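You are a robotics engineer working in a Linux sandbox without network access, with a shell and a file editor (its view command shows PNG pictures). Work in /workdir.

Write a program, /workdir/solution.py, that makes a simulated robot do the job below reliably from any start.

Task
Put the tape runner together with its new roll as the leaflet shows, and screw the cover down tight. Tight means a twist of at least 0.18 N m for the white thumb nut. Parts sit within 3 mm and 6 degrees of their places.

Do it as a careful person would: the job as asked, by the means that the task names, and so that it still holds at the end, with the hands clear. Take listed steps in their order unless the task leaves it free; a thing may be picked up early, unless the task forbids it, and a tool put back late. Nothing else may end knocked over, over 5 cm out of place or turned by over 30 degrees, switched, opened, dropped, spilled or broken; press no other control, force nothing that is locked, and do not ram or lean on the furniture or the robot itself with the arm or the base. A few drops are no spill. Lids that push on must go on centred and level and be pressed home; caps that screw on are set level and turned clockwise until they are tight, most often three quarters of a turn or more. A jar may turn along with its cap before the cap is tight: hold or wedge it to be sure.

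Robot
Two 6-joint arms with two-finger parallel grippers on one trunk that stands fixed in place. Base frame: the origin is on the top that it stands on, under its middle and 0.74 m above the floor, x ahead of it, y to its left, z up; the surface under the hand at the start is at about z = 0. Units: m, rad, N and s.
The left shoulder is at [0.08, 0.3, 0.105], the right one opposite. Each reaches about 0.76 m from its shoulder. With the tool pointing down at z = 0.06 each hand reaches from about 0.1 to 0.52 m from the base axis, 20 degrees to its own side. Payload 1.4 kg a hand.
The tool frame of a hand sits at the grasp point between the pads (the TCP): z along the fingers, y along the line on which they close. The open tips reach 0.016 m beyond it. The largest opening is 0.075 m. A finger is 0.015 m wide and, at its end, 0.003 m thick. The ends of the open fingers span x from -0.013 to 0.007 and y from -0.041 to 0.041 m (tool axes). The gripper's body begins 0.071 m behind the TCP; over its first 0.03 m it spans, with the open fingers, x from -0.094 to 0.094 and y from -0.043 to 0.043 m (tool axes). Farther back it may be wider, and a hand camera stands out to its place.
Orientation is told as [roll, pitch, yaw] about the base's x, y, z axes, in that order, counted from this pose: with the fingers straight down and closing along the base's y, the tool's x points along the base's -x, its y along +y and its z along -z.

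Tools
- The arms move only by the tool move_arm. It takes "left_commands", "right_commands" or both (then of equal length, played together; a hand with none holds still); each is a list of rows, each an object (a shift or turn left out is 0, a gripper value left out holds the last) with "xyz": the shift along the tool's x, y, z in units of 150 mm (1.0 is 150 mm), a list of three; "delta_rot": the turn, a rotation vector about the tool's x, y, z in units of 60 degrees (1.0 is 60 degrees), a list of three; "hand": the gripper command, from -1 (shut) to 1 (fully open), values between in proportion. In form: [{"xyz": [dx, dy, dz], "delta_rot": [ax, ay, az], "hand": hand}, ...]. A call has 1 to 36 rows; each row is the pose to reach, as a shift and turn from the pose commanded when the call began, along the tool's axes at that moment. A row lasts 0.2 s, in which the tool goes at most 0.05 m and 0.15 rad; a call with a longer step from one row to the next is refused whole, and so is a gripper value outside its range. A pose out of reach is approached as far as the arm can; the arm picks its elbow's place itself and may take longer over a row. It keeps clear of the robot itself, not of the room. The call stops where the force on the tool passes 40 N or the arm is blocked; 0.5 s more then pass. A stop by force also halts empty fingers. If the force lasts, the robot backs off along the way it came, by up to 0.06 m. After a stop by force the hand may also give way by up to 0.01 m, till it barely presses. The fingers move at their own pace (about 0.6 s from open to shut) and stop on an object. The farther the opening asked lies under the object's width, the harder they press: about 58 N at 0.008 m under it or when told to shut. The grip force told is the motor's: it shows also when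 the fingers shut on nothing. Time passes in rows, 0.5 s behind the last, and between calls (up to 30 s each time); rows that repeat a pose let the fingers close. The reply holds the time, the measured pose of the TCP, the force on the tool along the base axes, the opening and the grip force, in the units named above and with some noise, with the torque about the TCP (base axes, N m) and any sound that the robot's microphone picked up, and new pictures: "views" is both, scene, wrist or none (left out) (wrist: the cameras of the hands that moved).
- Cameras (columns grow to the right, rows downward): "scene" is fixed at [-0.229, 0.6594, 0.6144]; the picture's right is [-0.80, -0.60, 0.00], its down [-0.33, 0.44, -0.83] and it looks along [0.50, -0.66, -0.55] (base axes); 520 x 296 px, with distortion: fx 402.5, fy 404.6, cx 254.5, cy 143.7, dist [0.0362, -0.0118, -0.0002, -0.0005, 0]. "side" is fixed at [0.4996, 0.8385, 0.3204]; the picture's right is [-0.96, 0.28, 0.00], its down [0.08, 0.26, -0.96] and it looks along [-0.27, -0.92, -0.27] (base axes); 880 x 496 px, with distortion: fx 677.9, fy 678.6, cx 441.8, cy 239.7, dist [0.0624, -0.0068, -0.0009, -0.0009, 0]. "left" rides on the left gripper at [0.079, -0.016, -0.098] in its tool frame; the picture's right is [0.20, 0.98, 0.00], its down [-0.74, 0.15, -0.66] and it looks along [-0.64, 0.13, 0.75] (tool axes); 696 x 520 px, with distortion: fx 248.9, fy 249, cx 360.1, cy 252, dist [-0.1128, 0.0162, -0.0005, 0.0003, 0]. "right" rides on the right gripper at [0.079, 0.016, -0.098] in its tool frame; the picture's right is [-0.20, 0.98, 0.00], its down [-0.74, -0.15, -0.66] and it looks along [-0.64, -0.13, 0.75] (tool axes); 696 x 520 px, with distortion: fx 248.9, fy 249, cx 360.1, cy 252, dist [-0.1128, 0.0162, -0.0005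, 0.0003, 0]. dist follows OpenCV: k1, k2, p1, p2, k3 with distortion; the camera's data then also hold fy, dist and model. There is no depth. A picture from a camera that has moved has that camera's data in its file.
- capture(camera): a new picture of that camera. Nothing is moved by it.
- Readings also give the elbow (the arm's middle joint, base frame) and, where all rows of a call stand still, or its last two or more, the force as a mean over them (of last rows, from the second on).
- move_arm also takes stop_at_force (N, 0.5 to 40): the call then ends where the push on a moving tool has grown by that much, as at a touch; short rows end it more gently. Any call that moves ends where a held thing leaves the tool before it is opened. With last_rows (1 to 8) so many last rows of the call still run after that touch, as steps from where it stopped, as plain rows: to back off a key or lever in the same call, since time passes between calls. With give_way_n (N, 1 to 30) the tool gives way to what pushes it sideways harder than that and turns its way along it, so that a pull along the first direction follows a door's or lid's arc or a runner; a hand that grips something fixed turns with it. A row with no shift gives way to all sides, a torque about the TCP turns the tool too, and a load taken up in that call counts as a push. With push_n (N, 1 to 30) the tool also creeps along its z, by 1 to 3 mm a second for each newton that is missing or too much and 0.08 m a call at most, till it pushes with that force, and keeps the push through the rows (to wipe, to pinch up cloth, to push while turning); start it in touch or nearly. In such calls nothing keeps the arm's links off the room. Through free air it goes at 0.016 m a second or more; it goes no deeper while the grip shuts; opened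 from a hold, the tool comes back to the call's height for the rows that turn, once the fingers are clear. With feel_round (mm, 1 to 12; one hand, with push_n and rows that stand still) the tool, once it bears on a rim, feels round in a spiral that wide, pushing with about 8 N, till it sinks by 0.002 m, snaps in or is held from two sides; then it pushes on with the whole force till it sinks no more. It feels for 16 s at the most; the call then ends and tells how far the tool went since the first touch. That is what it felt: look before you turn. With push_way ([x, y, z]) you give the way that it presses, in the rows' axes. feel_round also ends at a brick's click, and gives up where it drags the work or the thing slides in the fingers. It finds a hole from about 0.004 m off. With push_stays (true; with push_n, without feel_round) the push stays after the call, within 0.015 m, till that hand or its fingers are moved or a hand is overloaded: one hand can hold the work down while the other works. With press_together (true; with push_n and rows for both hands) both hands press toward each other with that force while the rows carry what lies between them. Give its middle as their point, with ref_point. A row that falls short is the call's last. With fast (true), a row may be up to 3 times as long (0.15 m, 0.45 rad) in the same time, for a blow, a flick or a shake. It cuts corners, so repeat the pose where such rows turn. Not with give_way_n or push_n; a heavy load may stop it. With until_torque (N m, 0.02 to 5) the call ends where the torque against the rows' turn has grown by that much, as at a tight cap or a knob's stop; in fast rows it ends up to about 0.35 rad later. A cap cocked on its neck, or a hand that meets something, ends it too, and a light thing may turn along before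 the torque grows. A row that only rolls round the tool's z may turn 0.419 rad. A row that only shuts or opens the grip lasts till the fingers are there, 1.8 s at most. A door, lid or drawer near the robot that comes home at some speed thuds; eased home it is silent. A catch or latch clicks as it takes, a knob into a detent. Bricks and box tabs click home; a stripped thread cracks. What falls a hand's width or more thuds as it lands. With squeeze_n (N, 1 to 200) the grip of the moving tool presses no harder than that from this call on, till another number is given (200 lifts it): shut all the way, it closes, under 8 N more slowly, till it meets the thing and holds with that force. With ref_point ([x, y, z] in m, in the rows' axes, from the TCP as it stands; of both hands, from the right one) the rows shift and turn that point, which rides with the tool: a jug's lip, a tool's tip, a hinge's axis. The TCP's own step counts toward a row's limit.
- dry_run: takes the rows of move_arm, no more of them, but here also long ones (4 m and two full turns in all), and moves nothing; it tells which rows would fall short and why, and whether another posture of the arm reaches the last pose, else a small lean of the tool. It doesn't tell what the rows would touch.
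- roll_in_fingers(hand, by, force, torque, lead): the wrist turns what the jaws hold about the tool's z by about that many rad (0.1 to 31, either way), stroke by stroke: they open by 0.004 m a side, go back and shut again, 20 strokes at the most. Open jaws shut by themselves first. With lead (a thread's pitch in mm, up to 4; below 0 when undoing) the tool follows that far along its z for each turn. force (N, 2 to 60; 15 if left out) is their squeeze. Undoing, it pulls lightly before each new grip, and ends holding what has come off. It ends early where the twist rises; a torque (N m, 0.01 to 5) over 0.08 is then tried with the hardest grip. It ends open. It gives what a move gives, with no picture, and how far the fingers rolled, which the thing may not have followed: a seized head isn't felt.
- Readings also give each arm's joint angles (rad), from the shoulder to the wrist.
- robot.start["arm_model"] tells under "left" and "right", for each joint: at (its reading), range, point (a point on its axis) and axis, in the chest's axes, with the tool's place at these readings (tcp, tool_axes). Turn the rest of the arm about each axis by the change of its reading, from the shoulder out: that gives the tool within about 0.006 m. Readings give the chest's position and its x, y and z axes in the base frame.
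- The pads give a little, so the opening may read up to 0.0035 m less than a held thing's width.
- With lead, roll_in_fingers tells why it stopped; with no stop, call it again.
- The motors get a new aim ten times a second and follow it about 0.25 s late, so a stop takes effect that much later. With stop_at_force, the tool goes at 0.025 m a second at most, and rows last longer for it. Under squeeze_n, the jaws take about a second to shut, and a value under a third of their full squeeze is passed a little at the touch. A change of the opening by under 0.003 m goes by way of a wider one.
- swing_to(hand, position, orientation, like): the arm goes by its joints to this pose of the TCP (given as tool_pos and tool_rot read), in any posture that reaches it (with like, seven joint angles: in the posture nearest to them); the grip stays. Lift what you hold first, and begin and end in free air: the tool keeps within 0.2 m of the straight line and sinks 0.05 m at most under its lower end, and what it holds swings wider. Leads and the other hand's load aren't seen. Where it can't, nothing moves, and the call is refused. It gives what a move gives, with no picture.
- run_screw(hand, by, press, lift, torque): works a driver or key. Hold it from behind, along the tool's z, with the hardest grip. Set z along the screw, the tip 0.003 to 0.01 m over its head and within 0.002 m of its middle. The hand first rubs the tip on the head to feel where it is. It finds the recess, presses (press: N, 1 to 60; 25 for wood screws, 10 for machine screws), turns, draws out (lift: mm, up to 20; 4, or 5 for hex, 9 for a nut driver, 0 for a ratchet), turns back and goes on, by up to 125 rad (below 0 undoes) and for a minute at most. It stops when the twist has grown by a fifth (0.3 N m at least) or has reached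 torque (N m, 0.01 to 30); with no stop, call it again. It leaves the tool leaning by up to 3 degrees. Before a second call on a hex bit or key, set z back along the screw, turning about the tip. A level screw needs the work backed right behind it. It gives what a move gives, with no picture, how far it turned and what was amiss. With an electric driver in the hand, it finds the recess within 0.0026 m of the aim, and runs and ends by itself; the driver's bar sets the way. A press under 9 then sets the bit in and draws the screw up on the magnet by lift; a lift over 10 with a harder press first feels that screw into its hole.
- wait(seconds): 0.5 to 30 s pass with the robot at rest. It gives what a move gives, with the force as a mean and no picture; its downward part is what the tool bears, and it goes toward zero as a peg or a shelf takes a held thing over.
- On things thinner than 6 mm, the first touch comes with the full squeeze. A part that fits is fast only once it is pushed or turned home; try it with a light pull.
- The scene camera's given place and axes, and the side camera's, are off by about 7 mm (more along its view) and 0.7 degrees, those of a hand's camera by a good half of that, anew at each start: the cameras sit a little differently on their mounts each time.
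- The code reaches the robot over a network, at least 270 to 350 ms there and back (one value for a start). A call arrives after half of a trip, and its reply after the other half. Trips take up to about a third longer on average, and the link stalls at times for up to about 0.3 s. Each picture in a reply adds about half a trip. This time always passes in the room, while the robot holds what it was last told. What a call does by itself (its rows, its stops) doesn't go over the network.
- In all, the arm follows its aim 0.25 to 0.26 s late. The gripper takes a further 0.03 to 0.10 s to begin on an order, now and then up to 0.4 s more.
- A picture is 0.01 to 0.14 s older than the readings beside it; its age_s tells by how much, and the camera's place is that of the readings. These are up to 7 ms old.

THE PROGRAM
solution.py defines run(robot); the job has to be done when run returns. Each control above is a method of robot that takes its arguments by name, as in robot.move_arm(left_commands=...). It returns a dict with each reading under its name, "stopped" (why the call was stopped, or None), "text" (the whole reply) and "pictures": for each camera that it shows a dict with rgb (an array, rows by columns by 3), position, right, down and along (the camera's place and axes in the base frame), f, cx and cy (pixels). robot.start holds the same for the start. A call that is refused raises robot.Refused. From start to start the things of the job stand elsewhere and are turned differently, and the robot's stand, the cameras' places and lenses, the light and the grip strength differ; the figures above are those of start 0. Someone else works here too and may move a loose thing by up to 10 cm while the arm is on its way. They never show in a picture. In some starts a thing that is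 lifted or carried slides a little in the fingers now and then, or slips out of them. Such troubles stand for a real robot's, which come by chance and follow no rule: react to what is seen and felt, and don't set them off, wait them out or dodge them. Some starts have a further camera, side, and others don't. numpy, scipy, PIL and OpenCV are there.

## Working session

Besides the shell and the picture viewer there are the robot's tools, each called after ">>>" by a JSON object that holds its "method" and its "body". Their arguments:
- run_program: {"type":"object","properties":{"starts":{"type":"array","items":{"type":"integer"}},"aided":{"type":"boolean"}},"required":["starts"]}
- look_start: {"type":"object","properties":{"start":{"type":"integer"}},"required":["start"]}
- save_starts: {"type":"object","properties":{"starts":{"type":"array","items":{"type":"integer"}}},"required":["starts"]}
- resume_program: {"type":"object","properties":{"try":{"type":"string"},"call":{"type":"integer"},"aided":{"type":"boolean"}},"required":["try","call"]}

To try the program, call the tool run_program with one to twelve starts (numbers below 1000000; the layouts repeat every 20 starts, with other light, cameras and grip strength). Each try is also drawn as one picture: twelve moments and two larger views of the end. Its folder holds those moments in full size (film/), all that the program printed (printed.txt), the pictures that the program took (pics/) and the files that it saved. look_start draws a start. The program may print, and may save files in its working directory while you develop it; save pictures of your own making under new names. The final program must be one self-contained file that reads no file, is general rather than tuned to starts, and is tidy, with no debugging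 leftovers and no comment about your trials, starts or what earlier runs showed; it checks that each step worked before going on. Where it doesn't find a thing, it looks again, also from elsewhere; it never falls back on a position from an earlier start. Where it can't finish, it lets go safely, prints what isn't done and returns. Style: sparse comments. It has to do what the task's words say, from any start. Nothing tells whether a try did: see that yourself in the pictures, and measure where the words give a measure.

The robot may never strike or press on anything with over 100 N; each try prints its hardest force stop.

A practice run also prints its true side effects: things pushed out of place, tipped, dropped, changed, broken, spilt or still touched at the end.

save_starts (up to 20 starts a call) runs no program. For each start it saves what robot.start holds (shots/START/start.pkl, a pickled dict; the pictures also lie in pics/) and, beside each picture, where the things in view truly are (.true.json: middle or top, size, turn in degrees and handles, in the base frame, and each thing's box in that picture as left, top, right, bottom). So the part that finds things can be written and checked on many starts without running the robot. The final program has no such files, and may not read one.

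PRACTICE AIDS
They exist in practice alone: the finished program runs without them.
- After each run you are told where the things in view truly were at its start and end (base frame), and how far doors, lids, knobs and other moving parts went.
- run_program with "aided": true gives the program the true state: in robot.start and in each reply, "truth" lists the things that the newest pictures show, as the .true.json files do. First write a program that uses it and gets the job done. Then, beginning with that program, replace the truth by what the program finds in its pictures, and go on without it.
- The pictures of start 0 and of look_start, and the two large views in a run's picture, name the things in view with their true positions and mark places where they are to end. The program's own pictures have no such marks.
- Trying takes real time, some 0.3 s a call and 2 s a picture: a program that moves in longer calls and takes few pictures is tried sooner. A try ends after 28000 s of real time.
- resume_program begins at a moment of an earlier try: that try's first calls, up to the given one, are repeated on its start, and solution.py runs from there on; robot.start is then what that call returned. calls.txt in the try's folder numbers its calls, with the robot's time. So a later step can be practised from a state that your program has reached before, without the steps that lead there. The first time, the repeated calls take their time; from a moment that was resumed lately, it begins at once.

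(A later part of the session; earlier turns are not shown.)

```bash
cd /workdir; cat src/a_geom.py src/b_shapes.py
```

```text
"""Assembles the tape runner as its leaflet shows and screws the cover down.

Outlines of the parts, the board and the fingers are fitted to the hand cameras'
pictures. A Kalman filter joins the fits with the arms' readings, so that it learns
where the hands truly are, and every move is aimed and checked by it.
"""
from itertools import product
from operator import itemgetter

import cv2
import numpy as np
from scipy.linalg import block_diag
from scipy.spatial import ConvexHull
from scipy.spatial.distance import cdist
from scipy.spatial.transform import Rotation

MM = 0.001
DEG = np.pi / 180
UP = np.array([0.0, 0.0, 1.0])
TOOL_DOWN = np.diag([-1.0, 1.0, -1.0])
norm = np.linalg.norm
first = itemgetter(0)


# ---------------------------------------------------------------- geometry

def rot(vector):
    return cv2.Rodrigues(np.asarray(vector, float))[0]


def rotvec(R):
    return Rotation.from_matrix(R).as_rotvec()


def orthogonal(axes):
    return Rotation.from_matrix(np.transpose(axes)).as_matrix()


def cross(a, b):
    return np.array([a[1] * b[2] - a[2] * b[1], a[2] * b[0] - a[0] * b[2], a[0] * b[1] - a[1] * b[0]])


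def frame(R=np.eye(3), p=(0, 0, 0)):
    T = np.eye(4)
    T[:3, :3], T[:3, 3] = R, p
    return T


def shift(x=0.0, y=0.0, z=0.0):
    return frame(p=(x, y, z))


def inv(T):
    return frame(T[:3, :3].T, -T[:3, :3].T @ T[:3, 3])


def apply(T, X):
    return np.asarray(X) @ T[:3, :3].T + T[:3, 3]


def twist(x):
    return frame(rot(x[3:6]), x[:3])


def untwist(T):
    return np.r_[T[:3, 3], rotvec(T[:3, :3])]


def carry(T):
    """Turns a small twist of a frame into the twist of what rides on it at T."""
    J = np.zeros((6, 6))
    J[:3, :3] = J[3:, 3:] = T[:3, :3].T
    J[:3, 3:] = T[:3, :3].T @ np.cross(np.eye(3), T[:3, 3]).T
    return J


def spread(distance, angle):
    return np.r_[np.broadcast_to(distance, 3), np.broadcast_to(angle, 3)]


def doubt(distance, angle, T=np.eye(4)):
    """The covariance of a pose T, where the frame it is given in is that unsure."""
    return carry(T) @ np.diag(spread(distance, angle) ** 2) @ carry(T).T


def unit(v):
    return np.asarray(v, float) / (norm(v) + 1e-12)


def wrap(angle):
    return (angle + np.pi) % (2 * np.pi) - np.pi


def heading(v):
    return np.arctan2(v[1], v[0])


def angle_about(axis, a, b):
    return np.arctan2(cross(a, b) @ axis, a @ b - (a @ axis) * (b @ axis))


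def between(a, b):
    """The shortest rotation that takes direction a to direction b."""
    axis = cross(a, b)
    angle = np.arctan2(norm(axis), np.dot(a, b))
    if norm(axis) < 1e-9:
        axis = cross(a, np.eye(3)[np.argmin(np.abs(a))])
    return rot(unit(axis) * angle)


def tilt(T):
    return np.arccos(np.clip(T[2, 2], -1, 1))


def tool_axes(yaw, pitch=0.0):
    """Fingers down; a negative pitch swings them forward, away from the camera."""
    return rot(UP * yaw) @ rot([0, pitch, 0]) @ TOOL_DOWN


def ramp(x, low, high):
    return np.clip((x - low) / (high - low), 0, 1)


class Solid:
    """A convex body, given by its corners in mm."""

    def __init__(self, corners):
        self.corners = np.asarray(corners, float)[ConvexHull(corners).vertices] * MM
        hull = ConvexHull(self.corners)
        self.planes, self.faces = np.unique(hull.equations.round(7), axis=0), hull.simplices
        self.middle = self.corners.mean(0)
        self.radius = norm(self.corners - self.middle, axis=1).max()

    def surface(self, spacing):
        """Points all over the body, about so many mm apart."""
        points = [self.corners]
        for face in self.corners[self.faces]:
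            n = int(norm(face - np.roll(face, 1, 0), axis=1).max() / (spacing * MM)) + 1
            points.append(np.array([(i, j, n - i - j) for i in range(n + 1) for j in range(n + 1 - i)]) @ face / n)
        points = np.vstack(points)
        return points[np.unique(np.round(points / (spacing * MM)), axis=0, return_index=True)[1]]

    def depth(self, X):
        """How far points lie outside the body (negative: inside)."""
        return (X @ self.planes[:, :3].T + self.planes[:, 3]).max(-1)

    def pierced(self, eye, X, grow):
        """Whether the rays from eye to X meet the body before X, and at all."""
        start = self.planes[:, :3] @ eye + self.planes[:, 3] - grow
        rate = (X - eye) @ self.planes[:, :3].T + 1e-15
        t = -start / rate
        enter = np.where(rate < 0, t, -np.inf).max(1)
        leave = np.where(rate > 0, t, np.inf).min(1)
        met = (enter < leave) & (leave > 0)
        return met & (enter < 1), met


def prism(outline, *levels):
    return np.vstack([np.c_[outline, np.full(len(outline), z)] for z in levels])


def box(xs, ys, zs):
    return np.array([(x, y, z) for x in xs for y in ys for z in zs], float)


def ring(radius, centre=(0, 0), sides=40):
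    a = np.arange(sides) * 2 * np.pi / sides
    return centre + radius * np.c_[np.cos(a), np.sin(a)]


def cylinder(radius, *levels):
    return prism(ring(radius), *levels)


class Kinematics:
    """A waist, three parallel joints, and two wrist joints whose axes meet."""

    def __init__(self, model, chest):
        self.joints = [i for i, axis in enumerate(model["axis"]) if norm(axis) > 0.5]
        self.home = np.array(model["at"])[self.joints]
        self.low, self.high = np.array(model["range"])[self.joints].T
        self.points = apply(chest, np.array(model["point"])[self.joints])
        self.axes = np.array([chest[:3, :3] @ unit(model["axis"][i]) for i in self.joints])
        self.tool = chest @ frame(orthogonal(model["tool_axes"]), model["tcp"])
        self.waist = self.points[0]
        self.wrist = self.points[4] + self.axes[4] * (self.axes[4] @ (self.points[5] - self.points[4]))

    def forward(self, q):
        """The tool's pose, its Jacobian in the tool's frame and the joints' places."""
        R, t = np.eye(3), np.zeros(3)
        axes, points = np.empty((6, 3)), np.empty((6, 3))
        for i in range(6):
            axes[i], points[i] = R @ self.axes[i], R @ self.points[i] + t
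            R = R @ rot(self.axes[i] * (q[i] - self.home[i]))
            t = points[i] - R @ self.points[i]
        T = frame(R, t) @ self.tool
        return T, np.hstack([np.cross(axes, T[:3, 3] - points) @ T[:3, :3], axes @ T[:3, :3]]).T, points

    def inverse(self, goal):
        """Joint angles for a pose, and their least distance (rad) from a limit."""
        axes, points, hinge = self.axes, self.points, self.axes[1]
        G = goal @ inv(self.tool)
        wrist, turns = apply(G, self.wrist) - self.waist, np.zeros(6)
        turns[0] = angle_about(axes[0], self.wrist - self.waist, wrist)
        back = rot(-axes[0] * turns[0])
        R, wrist = back @ G[:3, :3], back @ wrist + self.waist
        lean = np.arcsin(np.clip([R @ axes[5] @ hinge, axes[5] @ hinge], -1, 1))
        turns[4] = (lean[0] - lean[1]) * np.sign(cross(axes[4], axes[5]) @ hinge)
        swing = rot(axes[4] * turns[4])
        pitch = angle_about(hinge, swing @ axes[5], R @ axes[5])
        turns[5] = angle_about(axes[5], axes[4], (rot(hinge * pitch) @ swing).T @ R @ axes[4])
        reach = wrist - rot(hinge * pitch) @ (self.wrist - points[3]) - points[1]
        upper, fore = points[2] - points[1], points[3] - points[2]
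        cosine = (reach @ reach - upper @ upper - fore @ fore) / (2 * norm(upper) * norm(fore))
        turns[2] = np.arccos(np.clip(cosine, -1, 1)) - angle_about(hinge, upper, fore)
        turns[1] = angle_about(hinge, upper + rot(hinge * turns[2]) @ fore, reach)
        turns[3] = pitch - turns[1] - turns[2]
        middle = (self.low + self.high) / 2
        q = middle + wrap(self.home + turns - middle)
        return q, min((q - self.low).min(), (self.high - q).min(), 0.99 - cosine)


# ---------------------------------------------------------------- colours
# A tint tells how much a colour is a thing's own, from 0 to 1. An edge rule
# tells how well the colours inside and outside an edge fit that edge.

def ratios(colour):
    log = np.log(colour + 8)
    return log[..., 0] - log[..., 1], log[..., 2] - log[..., 1]


def purple(colour):
    red, blue = ratios(colour)
    return ramp(blue, 0.08, 0.28) * ramp(red, -0.04, 0.06) * ramp(red - blue, 0.35, 0.15)


def blue(colour):
    red, blue = ratios(colour)
    return ramp(blue - red, 0.15, 0.45) * ramp(red, 0.0, -0.08) * ramp(blue, 0.0, 0.12)


def yellow(colour):
    red, blue = ratios(colour)
    return ramp(blue, -0.35, -1.0) * ramp(red, 0.65, 0.45) * ramp(red, -0.2, -0.05)


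def red(colour):
    red, blue = ratios(colour)
    return ramp(red, 0.35, 0.7) * ramp(red + blue, 0.0, 0.3)


def green(colour):
    red, blue = ratios(colour)
    return ramp(red, -0.08, -0.3) * ramp(blue, 0.0, -0.12)


def wood(colour):
    red, blue = ratios(colour)
    return ramp(red - blue, 0.12, 0.3) * ramp(blue, -0.75, -0.55) * ramp(blue, 0.0, -0.08)


def brown(colour):
    red, blue = ratios(colour)
    return ramp(red - blue, 0.35, 0.6) * ramp(red, 0.12, 0.25) * ramp(blue, -0.12, -0.25)


def pale(colour):
    red, blue = ratios(colour)
    return ramp(np.abs(red - blue), 0.3, 0.15) * ramp(np.abs(blue), 0.25, 0.12)


def black(colour):
    return ramp(colour.max(-1), 110, 70) * pale(colour + 30)


def brightness(colour):
    return np.log(colour.mean(-1) + 8)


def pierced_white(image):
    """Dark spots with a pale ring all round them."""
    circle = cv2.circle(np.zeros((7, 7), np.uint8), (3, 3), 3, 1)
    light = brightness(image).astype(np.float32)
    paleness = cv2.blur(pale(image).astype(np.float32), (7, 7))
    return paleness * ramp(cv2.erode(light, circle) - light, 0.0, 0.35)


def leaving(tint):
    return lambda inner, outer: ramp(tint(inner) - tint(outer), 0.2, 0.6)


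def entering(tint):
    return lambda inner, outer: ramp(tint(outer) - tint(inner), 0.2, 0.6)


def darker(inner, outer):
    return ramp(brightness(outer) - brightness(inner), 0.06, 0.25)


def core_edge(inner, outer):
    return darker(inner, outer) * ramp(np.abs(ratios(outer) - np.array(ratios(inner))).max(0), 0.02, 0.1)


def dark_edge(inner, outer):
    return ramp(brightness(outer) - brightness(inner), 0.2, 0.5) * ramp(inner.max(-1), 150, 110)


def green_edge(inner, outer):
    return np.maximum(leaving(green)(inner, outer), dark_edge(inner, outer) * (inner[..., 1] > inner[..., 0] - 6))


def finger_edge(inner, outer):
    return 1.0 * (inner.max(-1) < 110) * (outer.max(-1) > 1.6 * inner.max(-1))


def white_edge(inner, outer):
    return pale(inner) * ramp(norm(inner - outer, axis=-1), 8, 20) * ramp(inner.max(-1), 50, 70)


def steel_edge(inner, outer):
    return 1.0 * (purple(inner) <= purple(outer) + 0.1)


def any_edge(inner, outer):
    return ramp(norm(inner - outer, axis=-1), 8, 20)


# ---------------------------------------------------------------- shapes (mm)

class Edge:
    """The outline of a convex set of corners.

    outer is its rule against the background and inner its rule against the thing
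    itself. Edges of telling 1 or 2 have to be found, those of 0 only help.
    A flat one with facing 1 or -1 shows only from above or below. A chamfered
    one shifts with the light by its slop.
    """

    def __init__(self, corners, outer=None, inner=None, telling=1, facing=0, above=-1000, slop=0):
        self.corners = np.asarray(corners, float) * MM
        self.outer, self.inner, self.telling = outer, inner, telling
        self.facing, self.above, self.slop = facing, above * MM, slop * MM

    def sample(self, view, T):
        return silhouette(view, T, self.corners)


class Rim(Edge):
    """The edges of a flat polygon that may reach past the camera."""

    def sample(self, view, T):
        ends = np.roll(self.corners, -1, 0)
        points = [np.linspace(a, b, int(norm(b - a) / 0.004), False)
                  for a, b in zip(self.corners, ends)]
        tangents = [np.tile(unit(p[0] - p[1]), (len(p), 1)) for p in points]
        return np.vstack(points), np.vstack(tangents)


class Shape:
    """A thing's build, z up from its foot. It is sought by its mark, a part of it with that tint."""

    def __init__(self, solids, edges, mark, tint, grip=(0, 0, 0), width=0, noise=0.3, reversible=False):
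        self.solids = [Solid(corners) for corners in solids]
        self.edges, self.noise, self.reversible = edges, noise, reversible
        self.mark, self.tint, self.groups = mark * MM, tint, max(edge.telling for edge in edges)
        self.grip, self.width = np.array(grip) * MM, width * MM
        self.corners = np.vstack([solid.corners for solid in self.solids])
        self.middle = (self.corners.min(0) + self.corners.max(0)) / 2
        self.radius = norm((self.corners - self.middle)[:, :2], axis=1).max()
        self.height = self.corners[:, 2].max()
        self.round = norm(self.middle[:2]) < MM and self.radius < 0.1
        self.cloud = np.vstack([solid.surface(max(4, self.radius / MM / 12)) for solid in self.solids])


def wheel(radius, hub, tint, disc=4, height=25, bore=3.6):
    plate, boss, rule = cylinder(radius, 0, disc), cylinder(hub, disc, height), leaving(tint)
    return Shape([plate, boss],
                 [Edge(cylinder(radius, disc), rule, rule, facing=1),
                  Edge(boss, rule),
                  Edge(cylinder(radius, 0), dark_edge, telling=0),
                  Edge(boss, inner=any_edge, telling=0, above=disc + 3),
                  Edge(cylinder(hub, height), inner=any_edge, telling=0, facing=1),
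                  Edge(cylinder(bore, height), inner=darker, telling=2, facing=1, slop=0.6),
                  Edge(cylinder(bore, 0), inner=darker, telling=2, facing=-1, slop=0.6)],
                 cylinder(radius, disc + 3), tint, (0, 0, 17), 2 * hub)


def tube(radius, bore, height, tint, rule, grip):
    body = cylinder(radius, 0, height)
    edges = [Edge(body, rule)]
    for level, facing in ((height, 1), (0, -1)):
        edges += [Edge(cylinder(radius, level), inner=any_edge, telling=0, facing=facing),
                  Edge(cylinder(bore, level), inner=darker, telling=0, facing=facing, slop=0.6)]
    return Shape([body], edges, cylinder(radius + 2, height / 2), tint,
                 (0, 0, grip), 2 * radius, reversible=True)


def tape_roll(radius=27, core=14.4, height=15):
    body = cylinder(radius, 0, height)
    edges = [Edge(body, white_edge)]
    for level, facing in ((height, 1), (0, -1)):
        edges += [Edge(cylinder(core, level), inner=core_edge, telling=2, facing=facing),
                  Edge(cylinder(radius, level), inner=any_edge, telling=0, facing=facing)]
    return Shape([body], edges, cylinder(core, height), brown, (0, 0, 10), 2 * radius, reversible=True)


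def thumb_nut(radius=13.8, collar=7.7, step=4, bore=3.4, height=14):
    head, foot = cylinder(radius, step, height), cylinder(collar, 0, step)
    return Shape([head, foot],
                 [Edge(head, white_edge, slop=0.1),
                  Edge(cylinder(bore, height), inner=darker, telling=2, facing=1),
                  Edge(cylinder(bore, 0), inner=darker, telling=2, facing=-1),
                  Edge(cylinder(radius, height), inner=any_edge, telling=0, facing=1),
                  Edge(foot, white_edge, any_edge, telling=0)],
                 cylinder(bore, height), pierced_white, (0, 0, 10.5), 2 * radius)


def teardrop(radius, *nose):
    a = np.radians(np.linspace(77, 283, 15))
    half = np.array(nose, float)
    return np.vstack([radius * np.c_[np.cos(a), np.sin(a)], half * [1, -1], half[::-1]])


PINS = {"post": (0, 0, 48.5), "drive": (50.5, 0, 26.4),
        "guide": (90.1, -5.05, 26.4), "nose": (125.1, 0, 26.4)}
PLATE = 3.9
OUTLINE = teardrop(43.9, (119.4, 17.4), (128, 11), (130.8, 0))


def runner_case():
    plate, rim = prism(OUTLINE, 0, PLATE), prism(teardrop(40.7, (118, 14.4)), PLATE, 9)
    pins = [np.vstack([prism(ring(3, (x, y), 16), PLATE, top - 1.25), prism(ring(1.75, (x, y), 16), top)])
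            for x, y, top in PINS.values()]
    return Shape([plate, rim] + pins,
                 [Edge(plate, leaving(purple)), Edge(rim, leaving(purple))]
                 + [Edge(pin, steel_edge, steel_edge, telling=2, above=12) for pin in pins],
                 prism(OUTLINE, 0, 6), purple, (50.5, 0, 19), 6)


def runner_cover(top=31, front=119.4, side=17.4, bar0=40, bar1=90, bar=7, bar_top=45, hole=3.7, soft=3.0):
    walls = prism(teardrop(43.9, (front, side)), 0, top)
    lid = prism(OUTLINE, top - 3, top)
    ball = [soft * unit(v) for v in box(*[(-1, 0, 1)] * 3)]
    core = box((bar0 + soft, bar1 - soft), (soft - bar, bar - soft), (top + soft, bar_top - soft))
    handle = (core[:, None] + ball).reshape(-1, 3)
    return Shape([walls, lid, handle],
                 [Edge(walls, leaving(purple)), Edge(lid, leaving(purple)),
                  Edge(handle, white_edge, entering(purple), telling=2, slop=0.2),
                  Edge(cylinder(hole, top), inner=darker, telling=0, facing=1)],
                 prism(OUTLINE, 0, top), purple, ((bar0 + bar1) / 2, 0, top + 9), 2 * bar)


def project_board():
    outline = [(145, 300), (-145, 300), (-145, -300), (145, -300)]
    return Shape([prism(outline, 0, 8)], [Rim(prism(outline, level), leaving(wood)) for level in (0, 8)],
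                 prism(outline, 8), wood, noise=0.6)
```

```bash
cd /workdir; cat src/e_hand.py src/g_plan.py
```

```text
# ---------------------------------------------------------------- hands

OPEN = 0.075
PARK = (0.22, 0.34, 15, 0)
PINCH = np.array([-2.5, 0, 10]) * MM
# What the camera sees of each finger's outline: x, distance from the pad's plane, z.
FINGER_LINES = {
    -1: [(-39.9, 24.88, -61.65), (5.21, 25.22, -61.45), (5.18, 25.27, -53.65), (5.27, 7.65, -11.59),
         (4.95, 2.8, 16.67), (4.66, 0.01, 15.88), (-10.7, -0.29, 9.73)],
    1: [(-52.1, 2.17, -35.91), (-7.44, -0.23, 14.35), (4.24, 0.31, 16.52), (5.41, 2.64, 15.98),
        (5.69, 7.24, -11.54), (5.13, 23.24, -48.34), (3.74, 24.77, -65.98)]}
FINGER = [Solid(np.vstack([box((-7.5,), (0, 2.8), (14.5,)), box((5,), (0, 2.8), (16.5,)),
                           box((-30, 5.5), (0, 7.6), (-11.5,))])),
          Solid(np.vstack([box((-30, 5.5), (0, 7.6), (-11.5,)), box((-65, 6), (0, 26), (-50, -64))]))]
FINGER_CLOUD = np.vstack([FINGER[0].surface(3), FINGER[1].surface(8)])
BODY = [Solid(box((-97, 14), (-47, 47), (-60, -112))), Solid(prism(ring(38, (-43, 0), 12), -112, -260))]
CAMERA = Solid(box((58, 100), (-40, 40), (-76, -118)))
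BODY_CLOUD = np.vstack([solid.surface(18) for solid in BODY + [CAMERA]])
# The wall shelves and the walls, as boxes in the board's frame.
ROOM = np.array([[(0.092, 0.338, 0.32), (1, 1, 1)], [(0.092, -1, 0.32), (1, -0.338, 1)],
                 [(-1, -1, 0), (1, -0.635, 1)], [(0.33, -1, 0), (1, 1, 1)]])
# The gripper as balls (x, y, z, radius), to keep it off the robot's own links.
BALLS = np.array([(79, 0, -98, 25), (-43, 0, -140, 35)] + [
    (x, side * y, z, radius) for side in (-1, 1)
    for x, y, z, radius in ((-72, 20, -85, 28), (-12, 20, -85, 28), (-30, 45, -48, 22), (-5, 38, -5, 14))]) * MM
PLAY = np.array([0.18, 0.1, 0.1, 0.15, 0.2, 0.2]) * DEG


def jaw_command(opening):
    return float(np.clip(2 * opening / OPEN - 1, -1, 1))


def hand_cloud(opening):
    finger = FINGER_CLOUD + [0, opening / 2, 0]
    return np.vstack([finger, finger * [1, -1, 1], BODY_CLOUD])


def straight(start, end, step=0.012):
    move = untwist(inv(start) @ end)
    count = int(max(norm(move[:3]) / step, norm(move[3:]) / 0.1)) + 1
    return [start @ twist(move * (i + 1) / count) for i in range(count)]


class Hand:
    """An arm with its gripper. Its pose is the true one, as far as the filter knows it."""

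    def __init__(self, robot, side, board):
        self.robot, self.side, self.board, self.filter = robot, side, board, board.filter
        self.mirror = 1 if side == "left" else -1
        start = robot.start
        chest = frame(orthogonal(start["chest axes"]), start["chest position"])
        self.arm = Kinematics(start["arm_model"][side], chest)
        self.offsets, self.play, self.base = np.zeros(6), np.zeros(6), np.eye(4)
        self.filter.enrol(self, np.r_[np.full(6, 1.7 * DEG), PLAY, spread(6 * MM, 0.3 * DEG)])
        self.q, self.load, self.mount, self.lens = self.arm.home, None, None, None
        self.read(start)
        self.aim = self.reading
        self.parked = self.balls(self.joints(self.lookout(*PARK))[0])

    def read(self, reply):
        self.reply, self.stopped = reply, reply.get("stopped")
        self.opening = reply[self.side + "_grip_width"]
        self.force = np.array(reply[self.side + "_wrist_force"])
        R = Rotation.from_euler("xyz", reply[self.side + "_tool_rot"]).as_matrix() @ TOOL_DOWN
        self.reading = frame(R, reply[self.side + "_tool_pos"])
        q = self.arm.inverse(self.reading)[0]
        travel, self.q = np.abs(q - self.q), q
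        self.filter.covariance[self.slots[:6], self.slots[:6]] += travel * (0.1 * DEG) ** 2
        self.shake(np.exp(-(travel / 0.007) ** 2))

    def shake(self, kept):
        """The joints' play keeps only this share of what it was."""
        slots = self.slots[6:12]
        self.filter.rewrite(slots, kept[:, None] * self.filter.select(slots), PLAY * np.sqrt(1 - kept ** 2))
        self.play = self.play * kept
        self.nudge(np.zeros(18))

    def nudge(self, step):
        self.offsets, self.play = self.offsets + step[:6], self.play + step[6:12]
        self.base = self.base @ twist(step[12:])
        self.reached, self.rates, self.places = self.arm.forward(self.q + self.offsets + self.play)
        self.pose = self.base @ self.reached

    def jacobian(self):
        return np.hstack([self.rates, self.rates, carry(self.reached)]) @ self.filter.select(self.slots)

    def joints(self, T):
        """The readings at which the tool would be at T, and how far they are from a limit."""
        q, slack = self.arm.inverse(inv(self.base) @ T)
        q = q - self.offsets - self.play
        return q, min(slack, (q - self.arm.low).min(), (self.arm.high - q).min())

    def balls(self, q):
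        """The arm as balls: 8 from the base to the elbow, 7 on to the wrist, then the gripper."""
        T, _, places = self.arm.forward(q + self.offsets)
        X = np.vstack([places[0] * [1, 1, 0.5], np.linspace(places[1], places[2], 7),
                       np.linspace(places[2], places[3], 7)[1:], places[4], apply(T, BALLS[:, :3])])
        return apply(self.base, X), np.r_[np.full(8, 0.04), np.full(7, 0.045), BALLS[:, 3]]

    def headroom(self, q):
        """How far the arm is from the shelves, the walls, its own base and the parked other arm."""
        X, radii = self.balls(q)
        local = apply(inv(self.board.pose), X[8:15])[:, None]
        room = norm(local - np.clip(local, ROOM[:, 0], ROOM[:, 1]), axis=2).min() - 0.045
        own = cdist(X[15:], X[:7]) - radii[15:, None] - radii[:7] - 0.018
        other = cdist(X, self.parked[0] * [1, -1, 1]) - radii[:, None] - self.parked[1] - 0.03
        return min(room, own.min(), other.min())

    def lookout(self, x, y, yaw, pitch):
        return frame(tool_axes(yaw * DEG * self.mirror, pitch * DEG), (x, y * self.mirror, 0.14))

    def reaches(self, T):
        q, slack = self.joints(T)
        return slack > 0.06 and self.headroom(q) > 0

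    def arc(self, start, end):
        """The way from pose to pose on which all joints turn evenly."""
        begin, last = (self.joints(T)[0] + self.offsets + self.play for T in (start, end))
        way = [self.base @ self.arm.forward(q)[0] for q in np.linspace(begin, last, 9)]
        steps = [untwist(inv(a) @ b) for a, b in zip(way, way[1:])]
        count = int(8 * max(max(norm(s[:3]) / 0.028, norm(s[3:]) / 0.125) for s in steps)) + 1
        return [self.base @ self.arm.forward(q)[0] for q in np.linspace(begin, last, count + 1)[1:]]

    def follow(self, poses, opening=None, rest=1, **options):
        """Moves through the poses, one a row. Returns whether nothing stopped it."""
        aims = [self.arm.forward(self.joints(T)[0])[0] for T in poses]
        aims += aims[-1:] * rest
        self.aim = self.aim @ twist(0.25 * untwist(inv(self.aim) @ self.reading))
        while aims:
            part, aims = aims[:36], aims[36:]
            steps = [untwist(inv(self.aim) @ T) for T in part]
            rows = [{"xyz": (s[:3] / 0.15).tolist(), "delta_rot": (s[3:] / (60 * DEG)).tolist()} for s in steps]
            if opening is not None:
                rows[0]["hand"] = jaw_command(opening)
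            self.read(self.robot.move_arm(**{self.side + "_commands": rows}, **options))
            self.aim = self.reading if self.stopped else part[-1]
            if self.stopped:
                return False
        return True

    def slide(self, goal, step=0.012, **options):
        return self.follow(straight(self.pose, goal, step), **options)

    def settle(self, goal, within=0.7 * MM, tries=3):
        for _ in range(tries):
            error = untwist(inv(self.pose) @ goal)
            if norm(error[:3]) < within and norm(error[3:]) < within / 0.07:
                break
            if not self.slide(goal):
                return False
        return True

    def grip(self, opening, **options):
        rows = [{"hand": jaw_command(opening)}] * 2
        self.read(self.robot.move_arm(**{self.side + "_commands": rows}, **options))

    def raised(self, T, height):
        """The pose T brought up to that height, leaning outward where the arm needs it."""
        if T[2, 3] >= height:
            return T
        outward = unit((T[:3, 3] - self.arm.waist) * [1, 1, 0])
        for lean in np.arange(0, 50, 4) * DEG:
            up = frame(rot(cross(outward, UP) * lean) @ T[:3, :3], np.r_[T[:2, 3], height])
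            if self.reaches(up):
                return up
        return None

    def solids(self, T=None):
        T, half = self.pose if T is None else T, self.opening / 2
        fingers = [T @ shift(y=half), T @ shift(y=-half) @ np.diag([1.0, -1, 1, 1])]
        return [(F, solid) for F in fingers for solid in FINGER] + [(T, solid) for solid in BODY]

    def calibrate(self, view):
        """Finds where the camera sits on the gripper from the fingers' outlines."""
        points, tangents = [], []
        for side, line in FINGER_LINES.items():
            line = (np.array(line) * MM + [0, self.opening / 2, 0]) * [1, side * self.mirror, 1]
            for a, b in zip(line, line[1:]):
                share = np.linspace(0, 1, int(norm(b - a) / (2.5 * MM)) + 4)[1:-1, None]
                points.append(a + share * (b - a))
                tangents.append(np.tile(unit(b - a) * self.mirror, (len(share), 1)))
        points, tangents = np.vstack(points), np.vstack(tangents)
        T = inv(view.told) @ self.reading
        fit = Fit(view, T, doubt(4 * MM, 0.005, T),
                  lambda T: ([Trace(view, T, points, tangents, finger_edge)], 1))
        self.mount, self.lens = inv(fit.T), view
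        return fit.quality


# ---------------------------------------------------------------- planning

HOVER = 0.04


class Setback(Exception):
    """A step went wrong in a way that calls for a new look and a new plan."""


class Obstacles:
    def __init__(self, solids):
        self.solids = [solid for _, solid in solids]
        self.backs = [inv(T) for T, _ in solids]
        corners = [apply(T, solid.corners) for T, solid in solids]
        self.low = np.array([c.min(0) for c in corners]) - 0.025
        self.high = np.array([c.max(0) for c in corners]) + 0.025

    def gap(self, X):
        """The least distance of points from the table and the solids, up to 25 mm."""
        gap = min(X[:, 2].min(), 0.025)
        for i in np.flatnonzero(((self.low < X.max(0)) & (self.high > X.min(0))).all(1)):
            near = X[X[:, 2] < self.high[i, 2]]
            near = near[((near > self.low[i]) & (near < self.high[i])).all(1)]
            if len(near):
                gap = min(gap, self.solids[i].depth(apply(self.backs[i], near)).min())
        return gap


def grasp(shape, yaw, pitch, back=0.0):
    """The tool's pose in a thing's frame."""
    return frame(tool_axes(yaw, pitch), shape.grip) @ shift(*-PINCH) @ shift(z=-back)


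def spun(T, yaw, about):
    return shift(*about) @ frame(rot(UP * yaw)) @ shift(*-about) @ T


def lifted(T, height):
    return shift(z=height) @ T


def gape(shape):
    return min(shape.width + 0.016, OPEN)


class Planner(Scene):
    def obstacles(self, hand, *ignored, others=True):
        solids = self.fixtures() + self.board.solids()
        for thing in self.things:
            if thing.known and thing not in ignored and thing is not hand.load:
                solids += thing.solids()
        for other in self.hands:
            if others and other is not hand:
                solids += other.solids() + [(other.pose, CAMERA)]
        return Obstacles(solids)

    def cloud(self, hand, opening=None):
        cloud = hand_cloud(max(hand.opening, opening or 0))
        return np.vstack([cloud, apply(hand.load.local, hand.load.shape.cloud)]) if hand.load else cloud

    def crossings(self, hand, up, over):
        """Ways from one raised pose to another: direct, or drawn in toward the shoulder."""
        direct = hand.arc(up, over)
        yield direct
        for T, pull in product((direct[len(direct) // 2], over, up), (0.05, 0.1)):
            via = shift(*unit((hand.arm.waist - T[:3, 3]) * [1, 1, 0]) * pull) @ T
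            if hand.reaches(via):
                yield hand.arc(up, via) + hand.arc(via, over)

    def route(self, hand, goal, opening=None):
        """Up, across and down, as low as is clear."""
        obstacles, cloud = self.obstacles(hand), self.cloud(hand, opening)
        start, best = hand.pose, (0.002, None)
        for height in np.arange(min(start[2, 3], goal[2, 3]), 0.22, 0.008):
            up, over = hand.raised(start, height), hand.raised(goal, height)
            if up is None or over is None:
                break
            ends = min(obstacles.gap(apply(T, cloud)) for T in (up, over))
            for across in self.crossings(hand, up, over) if ends > best[0] else []:
                if min(hand.headroom(hand.joints(T)[0]) for T in across) < -3 * MM:
                    continue
                checked = [T for a, b in zip([up] + across, across) for T in straight(a, b, 0.015)]
                gap = min([ends] + [obstacles.gap(apply(T, cloud)) for T in checked])
                if gap > best[0]:
                    rise = [] if up is start else straight(start, up, 0.015) + [up]
                    sink = [] if over is goal else [over] + straight(over, goal)
                    best = gap, rise + across + sink
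                if gap > 0.013 or height < 0.1:
                    break
            if best[0] > 0.013:
                break
        return best[1]

    def strain(self, hand, *poses):
        """How awkward it is for an arm to be at these poses."""
        worst = 0.0
        for T in poses:
            q, slack = hand.joints(T)
            room = slack > 0.07 and hand.headroom(q)
            if room < 3 * MM:
                return np.inf
            worst = max(worst, 0.06 / slack + 0.1 * q[5] ** 2 + 0.5 * np.cos(q[4]) ** 2 + np.exp(-room / 0.012))
        return worst

    def access(self, hand, obstacles, cloud, T, rise):
        """The cost of bringing the fingers to T and of rising from there."""
        cost = self.strain(hand, T, lifted(T, rise), T @ shift(z=-HOVER))
        for pose in (T, T @ shift(z=-0.015), T @ shift(z=-0.03)):
            if cost < np.inf:
                gap = obstacles.gap(apply(pose, cloud))
                cost += np.inf if gap < 1.8 * MM else 0.5 * MM / gap
        return cost

    def pitches(self, thing):
        """The leans of the tool against a thing's axis that are worth a try, in degrees."""
        if tilt(thing.pose) < 12 * DEG:
            return (0, -8, -16, -24, -32)
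        return (20, 10, 0, -8, -16, -24, -32, -42, -52, -62, -70, -90, -105)

    def pickups(self, hand, thing):
        """Ways to take hold of a thing, as (cost, grasp), one for each that is held alike."""
        shape, T = thing.shape, thing.pose
        obstacles, cloud = self.obstacles(hand, thing, others=False), hand_cloud(gape(shape))
        own = Obstacles([(lifted(pose, 1), solid) for pose, solid in thing.solids()])
        yaws = np.arange(24) * 15 * DEG
        if thing is self.cover:
            yaws = yaws[::12]
        elif shape.round:
            yaws = yaws + heading(T[2, :2])
        found = {}
        for pitch in self.pitches(thing):
            for k, yaw in enumerate(yaws):
                for back in (0, 2 * MM, 4 * MM):
                    G = grasp(shape, yaw, pitch * DEG, back)
                    if abs((T @ G)[2, 1]) > 0.4 or self.strain(hand, T @ G) == np.inf:
                        break
                    cost = self.access(hand, obstacles, cloud, T @ G, 0.025)
                    if cost < np.inf and own.gap(apply(lifted(T @ G, 1), cloud)) > 1.8 * MM:
                        cost += abs(pitch) / 30 + back / (5 * MM) + abs((T @ G)[2, 1])
                        key = (pitch, back) if shape.round else (pitch, k)
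                        found[key] = min(found.get(key, (np.inf,)), (cost, G), key=first)
                        if not shape.round:
                            break
        return sorted(found.values(), key=first)

    def placing(self, hand, thing, G, target, rise, obstacles, bound=np.inf):
        """The best (cost, pose) in which a thing so held can be brought to a target."""
        cloud = hand_cloud(min(thing.shape.width + 0.01, OPEN))
        centre = apply(target, thing.shape.middle)
        poses = [target]
        if thing.shape.round and tilt(target) < 15 * DEG:
            poses = [target @ frame(rot(UP * k * 15 * DEG)) for k in range(24)]
        elif thing.shape.round:
            poses = [spun(target, k * 15 * DEG, centre) for k in range(24)]
        best = (bound, None)
        for least, T in sorted(((self.strain(hand, T @ G, lifted(T @ G, rise)), T) for T in poses), key=first):
            if least >= best[0]:
                break
            best = min(best, (self.access(hand, obstacles, cloud, T @ G, rise), T), key=first)
        return best

    def transfer(self, thing, targets, rise, pickups=None):
        """The best (cost, hand, grasp) to bring a thing to one of the (cost, pose) targets."""
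        best = (np.inf, None, None, None)
        for hand in self.hands:
            obstacles = self.obstacles(hand, thing, others=False)
            for cost, G in pickups[hand] if pickups else self.pickups(hand, thing):
                for extra, target in targets:
                    if cost + extra < best[0]:
                        aim = target(G) if callable(target) else target
                        more, T = self.placing(hand, thing, G, aim, rise, obstacles, best[0] - cost - extra)
                        if T is not None:
                            best = (cost + extra + more, hand, G, T)
        return best

    def spacing(self, thing, T, others):
        """How far a thing at T would be from each of the others, seen from above."""
        outline = cv2.convexHull(apply(T, thing.shape.corners)[:, :2].astype(np.float32))
        return [-max(cv2.pointPolygonTest(outline, point, True) for point in points) for points in others]

    def outlines(self, things):
        hulls = [cv2.convexHull(apply(t.pose, t.shape.corners)[:, :2].astype(np.float32))[:, 0] for t in things]
        rings = [np.vstack([np.linspace(a, b, int(norm(b - a) / 0.015) + 1, False)
                            for a, b in zip(hull, np.roll(hull, -1, 0))]) for hull in hulls]
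        return [[tuple(map(float, point)) for point in r[::1 + len(r) // 30]] + [tuple(map(float, r.mean(0)))]
                for r in rings]

    def laid(self, thing, R, place):
        """The pose of a thing turned by R whose middle is over that place, or None on an edge."""
        T = frame(R, np.r_[place, 0] - R @ thing.shape.middle)
        corners = apply(T, thing.shape.corners)
        over, local = self.overhang(corners), apply(inv(self.board.pose), corners)
        if local[:, 0].max() > 0.12 or over.min() < 0.015 and over.max() > -0.008:
            return None
        return lifted(T, BOARD * (over.max() < 0) - corners[:, 2].min())

    def share(self, hand, thing, T):
        """How much of a thing's outline a hand at T would see."""
        seen = inv(T @ hand.mount) @ thing.pose
        return trace_shape(hand.lens, seen, thing.shape, self.blockers(hand, thing, T))[1]

    def viewpoint(self, thing, tried):
        """The best (hand, pose, line of sight) from which a free hand sees a thing."""
        point, options = thing.middle, []
        for hand in self.hands:
            radial = heading(point - hand.arm.waist)
            for turn, pitch, farther, ahead, aside in product(
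                    (0, 35, -35, 70, -70, 105, -105), (0, -15, -30, -45), (0, 0.04, 0.09),
                    (0.25, 0.45), (0, 0.6, -0.6)) if not hand.load else ():
                R = tool_axes(radial + turn * DEG, pitch * DEG)
                way = R @ unit([-ahead, aside, 1])
                T = frame(R, point - (0.125 + thing.shape.radius + farther) * way - R @ hand.mount[:3, 3])
                cost = np.arccos(-way[2]) / 0.5 + farther / 0.06 + abs(aside) / 2
                cost += 2 * norm(T[:3, 3] - hand.pose[:3, 3])
                cost += sum(3 * np.exp(-(norm(way - old) / 0.35) ** 2) for old in tried)
                options.append((cost, hand, T, way))
        obstacles = {hand: self.obstacles(hand, others=False) for hand in self.hands}
        best = (np.inf, None, None, None)
        for cost, hand, T, way in sorted(options, key=first):
            if cost < best[0]:
                cost += self.strain(hand, T)
            if cost < best[0] and obstacles[hand].gap(apply(T, self.cloud(hand))) > 0.014:
                best = min(best, (cost + 6 * (1 - self.share(hand, thing, T)), hand, T, way), key=first)
        return best[1:]
```

```bash
cd /workdir; cat src/c_view.py src/d_filter.py
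```

```text
# ---------------------------------------------------------------- pictures

class View:
    """A hand camera's picture, white-balanced on the gripper's grey body."""

    def __init__(self, picture):
        rgb = picture["rgb"]
        self.focal = np.array([picture["f"], picture.get("fy", picture["f"])])
        self.centre = np.array([picture["cx"], picture["cy"]])
        self.distortion = np.array(picture.get("dist", np.zeros(5)), float)
        self.size = np.array(rgb.shape[1::-1])
        self.told = frame(orthogonal([picture[k] for k in ("right", "down", "along")]), picture["position"])
        column = int(self.centre[0])
        grey = rgb[-45:-5, column - 25:column + 25].mean((0, 1)) + 1
        self.image = (rgb * (grey.mean() / grey)).astype(np.float32)

    def pixels(self, X):
        xy = X[..., :2] / np.maximum(X[..., 2:], 0.005)
        x, y = xy[..., 0], xy[..., 1]
        r2 = x * x + y * y
        k1, k2, p1, p2 = self.distortion[:4]
        skew = np.stack([2 * p1 * x * y + p2 * (r2 + 2 * x * x),
                         2 * p2 * x * y + p1 * (r2 + 2 * y * y)], -1)
        return (xy * (1 + k1 * r2 + k2 * r2 * r2)[..., None] + skew) * self.focal + self.centre

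    def rays(self, uv):
        X = np.concatenate([(uv - self.centre) / self.focal, np.ones(uv.shape[:-1] + (1,))], -1)
        for _ in range(15):
            X[..., :2] += (uv - self.pixels(X)) / self.focal
        return X

    def shows(self, X, margin=4):
        uv = self.pixels(X)
        return (X[..., 2] > 0.02) & ((uv > margin) & (uv < self.size - 1 - margin)).all(-1)

    def colours(self, uv):
        uv = uv.astype(np.float32)
        return cv2.remap(self.image, uv[..., 0], uv[..., 1], cv2.INTER_LINEAR,
                         borderMode=cv2.BORDER_REPLICATE)

    def find_edges(self, uv, normal, reach, rule):
        """Offset along each normal to the best edge that fits the rule, and its weight."""
        t = np.arange(-round(2 * reach) - 4, round(2 * reach) + 5) / 2
        line = uv[:, None] + t[:, None] * normal[:, None]
        along = (normal[:, ::-1] * [1, -1])[:, None]
        colour = sum(self.colours(line + k * along) for k in (-1, 0, 1)) / 3
        slope = norm(colour[:, 2:] - colour[:, :-2], axis=2)
        before, here, after, t = slope[:, 2:-4], slope[:, 3:-3], slope[:, 4:-2], t[4:-4]
        peak = (here >= before) & (here > after) & (here > 3)
        score = peak * rule(colour[:, :-8], colour[:, 8:]) * here / (here + 40)
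        best = (score * np.exp(-0.5 * (t / reach) ** 2)).argmax(1)
        rows = np.arange(len(best))
        found = score[rows, best] > 0
        a, b, c = before[rows, best], here[rows, best], after[rows, best]
        return t[best] + found * 0.25 * (a - c) / np.minimum(a - 2 * b + c, -1e-6), found * b / (b + 12)

    def best_shift(self, traces, reach):
        """The shift in the picture at which an outline meets most edges."""
        steps = np.arange(-reach, reach + 0.1, 1.0 if reach < 12 else 1.5)
        shifts = np.stack(np.meshgrid(steps, steps), -1).reshape(-1, 2)
        total = np.zeros(len(shifts))
        for trace in traces:
            uv, normal = trace.uv[::2, None] + shifts, trace.normal[::2, None]
            inner, outer = self.colours(uv - 1.6 * normal), self.colours(uv + 1.6 * normal)
            contrast = norm(inner - outer, axis=2)
            total += (trace.rule(inner, outer) * contrast / (contrast + 25)).sum(0)
        return shifts[np.argmax(total * (1 - 0.1 * (norm(shifts, axis=1) / reach) ** 2))]


class Trace:
    """Points on an edge of a model, where the picture should show them."""

    def __init__(self, view, T, points, tangents, rule, telling=1, slop=0.0):
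        self.points, self.rule, self.telling = points, rule, telling
        self.slop = slop * view.focal[0] / norm(apply(T, points[0]))
        self.uv = view.pixels(apply(T, points))
        along = view.pixels(apply(T, points + 1e-5 * tangents)) - self.uv
        self.normal = along[:, ::-1] * [1, -1] / (norm(along, axis=1)[:, None] + 1e-15)


def silhouette(view, T, corners):
    seen = apply(T, corners)
    if (seen[:, 2] < 0.02).any():
        seen = seen[seen[:, 2] >= 0.02]
        corners = apply(inv(T), seen)
    if len(corners) < 3:
        return np.empty((0, 3)), np.empty((0, 3))
    flat = seen[:, :2] / seen[:, 2:] * view.focal
    begin = cv2.convexHull(flat.astype(np.float32), returnPoints=False)[:, 0]
    end = np.roll(begin, -1)
    length = norm(flat[end] - flat[begin], axis=1) + 1e-9
    run = np.r_[0, np.cumsum(length)]
    count = int(np.clip(run[-1] / 2, 16, 300))
    s = (np.arange(count) + 0.5) * run[-1] / count
    k = np.searchsorted(run, s) - 1
    edge = corners[end[k]] - corners[begin[k]]
    return (corners[begin[k]] + edge * ((s - run[k]) / length[k])[:, None],
            edge / (norm(edge, axis=1)[:, None] + 1e-12))


def hidden(X, blockers):
    """Which points (camera frame) lie behind any of the (pose, solid, margin) blockers.

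    A blocker with a margin below zero hides what is in front of it too.
    """
    hid = np.zeros(len(X), bool)
    way = X / norm(X, axis=1)[:, None]
    X = X - 3 * MM * way
    for T, solid, margin in blockers:
        near = ~hid & (norm(np.cross(way, apply(T, solid.middle)), axis=1) < solid.radius + abs(margin))
        if near.any():
            back = inv(T)
            hid[near] = solid.pierced(back[:3, 3], apply(back, X[near]), abs(margin))[int(margin < 0)]
    return hid


def trace_shape(view, T, shape, blockers):
    """The shape's edges in sight, and the share of its telling edges that they make up."""
    eye = inv(T)[:3, 3]
    traces, possible, in_sight = [], 0, 0
    for edge in shape.edges:
        if edge.facing and edge.facing * unit(eye - edge.corners.mean(0))[2] < 0.2:
            continue
        points, tangents = edge.sample(view, T)
        if not len(points):
            continue
        shown, backed = points[:, 2] >= edge.above, np.zeros(len(points), bool)
        for solid in shape.solids:
            before, met = solid.pierced(eye, points, -0.15 * MM)
            shown &= ~before
            backed |= met
        X = apply(T, points)
        clear = view.shows(X)
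        clear[clear] = ~hidden(X[clear], blockers)
        for rule, where in ((edge.outer, ~backed), (edge.inner, backed)):
            if rule is None:
                continue
            use = shown & where & clear
            if edge.telling == 1:
                possible += (shown & where).sum()
                in_sight += use.sum()
            if use.any():
                traces.append(Trace(view, T, points[use], tangents[use], rule, edge.telling, edge.slop))
    return traces, in_sight / max(possible, 1)


class Fit:
    """Fits a pose in the camera's frame to a picture's edges, held by a prior.

    The seventh unknown is how far all edges seem grown by blur, in pixels.
    """

    def __init__(self, view, T, covariance, tracer, noise=0.3):
        self.view, self.T, self.start, self.noise = view, T, T, noise
        self.quality = self.score = self.count = self.groups = self.surprise = self.grown = 0.0
        self.prior = np.linalg.inv(covariance)
        traces, self.share = tracer(T)
        traces = [t for t in traces if t.telling]
        if sum(len(t.uv) for t in traces) < 12:
            return
        uv, J = self.slopes(*(np.vstack([getattr(t, k) for t in traces]) for k in ("points", "normal")))
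        reach = min(3 * np.sqrt(np.percentile((J @ covariance * J).sum(1), 90)), 30)
        size = np.ptp(uv, axis=0).max()
        if reach > size / 6:
            move = view.best_shift(traces, reach)
            self.solve([(t, t.normal @ move, np.ones(len(t.uv))) for t in traces], 1.5)
            reach = size / 6
        while reach > 3.5:
            self.refine(tracer, reach)
            reach *= 0.6
        for reach in (3, 2, 1.5):
            self.refine(tracer, reach)

    def slopes(self, points, normal):
        X = apply(self.T, points)
        uv = self.view.pixels(X)
        slope = ((self.view.pixels(X + np.eye(3)[:, None] * 1e-6) - uv) * normal).sum(2).T * 1e6
        slope = slope @ self.T[:3, :3]
        return uv, np.c_[slope, np.cross(points, slope)]

    def refine(self, tracer, reach):
        traces, self.share = tracer(self.T)
        traces = [t for t in traces if t.telling or reach <= 6]
        self.quality = self.score = self.count = 0
        if any(t.telling for t in traces):
            self.solve([(t, *self.view.find_edges(t.uv, t.normal, reach + t.slop, t.rule)) for t in traces],
                       reach / 4)

    def solve(self, found, scale):
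        points = np.vstack([t.points for t, _, _ in found])
        normal = np.vstack([t.normal for t, _, _ in found])
        target = np.vstack([t.uv + offset[:, None] * t.normal for t, offset, _ in found])
        weight = np.concatenate([w for _, _, w in found])
        telling = np.concatenate([np.full(len(w), t.telling) for t, _, w in found])
        slop = np.concatenate([np.full(len(w), 1 + t.slop / self.noise) for t, _, w in found])
        # Neighbouring points err alike, so a long outline counts as fewer of them.
        sigma = self.noise * max(2.0, np.sqrt(len(points) / 30)) * max(1, scale * 2)
        for _ in range(3):
            uv, J = self.slopes(points, normal)
            J = np.c_[J, np.ones(len(J))] / slop[:, None]
            error = (((uv - target) * normal).sum(1) + self.grown) / slop
            W = weight ** 2 / (1 + (error / scale) ** 2) / sigma ** 2
            info, pull = J.T @ (J * W[:, None]), -J.T @ (W * error)
            info[6, 6] += 0.15 ** -2
            pull[6] -= self.grown * 0.15 ** -2
            total, offset = info.copy(), untwist(inv(self.start) @ self.T)
            total[:6, :6] += self.prior
            step = np.linalg.solve(total, pull - np.r_[self.prior @ offset, 0])
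            self.T, self.grown = self.T @ twist(step), self.grown + step[6]
        self.info = info[:6, :6] - np.outer(info[:6, 6], info[6, :6]) / info[6, 6]
        self.pull = pull[:6] - info[:6, 6] * pull[6] / info[6, 6] + self.info @ offset
        self.surprise = offset @ self.prior @ offset
        self.count, self.groups = (telling > 0).sum(), sum((telling == k).sum() > 7 for k in (1, 2))
        met = (weight > 0) / (1 + (error / (2.7 * self.noise)) ** 4)
        shares = [(met[telling == k].sum() + 2) / ((telling == k).sum() + 2) for k in (1, 2)]
        self.quality = min(shares[0], 1.4 * shares[1])
        self.score = np.mean(np.sqrt(weight) / (1 + (error / (1.5 * self.noise)) ** 2))


# ---------------------------------------------------------------- estimation

class Filter:
    """One Kalman filter over the arms' errors and the things' poses."""

    def __init__(self):
        self.covariance, self.members = np.zeros((0, 0)), []

    def enrol(self, member, sigma):
        member.slots = len(self.covariance) + np.arange(len(sigma))
        self.covariance = block_diag(self.covariance, np.diag(sigma ** 2))
        self.members.append(member)

    def select(self, slots):
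        return np.eye(len(self.covariance))[slots]

    def rewrite(self, slots, J, sigma=0.0):
        """Makes the unknowns in these slots J times all unknowns, plus noise."""
        self.covariance[slots] = J @ self.covariance
        self.covariance[:, slots] = self.covariance @ J.T
        self.covariance[slots, slots] += sigma ** 2

    def project(self, J):
        return J @ self.covariance @ J.T

    def fuse(self, J, info, pull, floor=0.0):
        """Takes in evidence on J times the unknowns, given in information form."""
        gain = self.covariance @ J.T @ np.linalg.inv(np.eye(len(J)) + info @ (self.project(J) + floor))
        self.covariance -= gain @ info @ J @ self.covariance
        self.covariance = (self.covariance + self.covariance.T) / 2
        for member in self.members:
            member.nudge(gain[member.slots] @ pull)

    def assume(self, J, error, sigma, limit=np.inf):
        """Takes in that J times the unknowns equals error, unless that is too unlikely."""
        if error @ np.linalg.solve(self.project(J) + np.diag(sigma ** 2), error) > limit:
            return False
        self.fuse(J, np.diag(sigma ** -2.0), error / sigma ** 2)
        return True


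class Thing:
    """A rigid thing that lies in the room, sits on the case or rides in a hand."""

    def __init__(self, name, shape, filter_):
        self.name, self.shape, self.filter = name, shape, filter_
        self.parent, self.local = None, np.eye(4)
        self.known = self.resting = False
        filter_.enrol(self, np.ones(6))

    @property
    def pose(self):
        return self.local if self.parent is None else self.parent.pose @ self.local

    @property
    def middle(self):
        return apply(self.pose, self.shape.middle)

    def jacobian(self):
        J = self.filter.select(self.slots)
        return J if self.parent is None else J + carry(self.local) @ self.parent.jacobian()

    def nudge(self, step):
        self.local = self.local @ twist(step)

    def loosen(self, covariance):
        self.filter.covariance[np.ix_(self.slots, self.slots)] += covariance
        self.resting &= not covariance[2:5].any()

    def put(self, parent, local, sigma):
        self.parent, self.local, self.known, self.resting = parent, local, True, False
        self.filter.rewrite(self.slots, 0 * self.filter.select(self.slots), sigma)

    def attach(self, parent):
        T, J = self.pose, self.jacobian()
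        if parent is not None:
            T = inv(parent.pose) @ T
            J = J - carry(T) @ parent.jacobian()
        self.parent, self.local, self.resting = parent, T, False
        self.filter.rewrite(self.slots, J)

    def solids(self):
        T = self.pose
        return [(T, solid) for solid in self.shape.solids]
```

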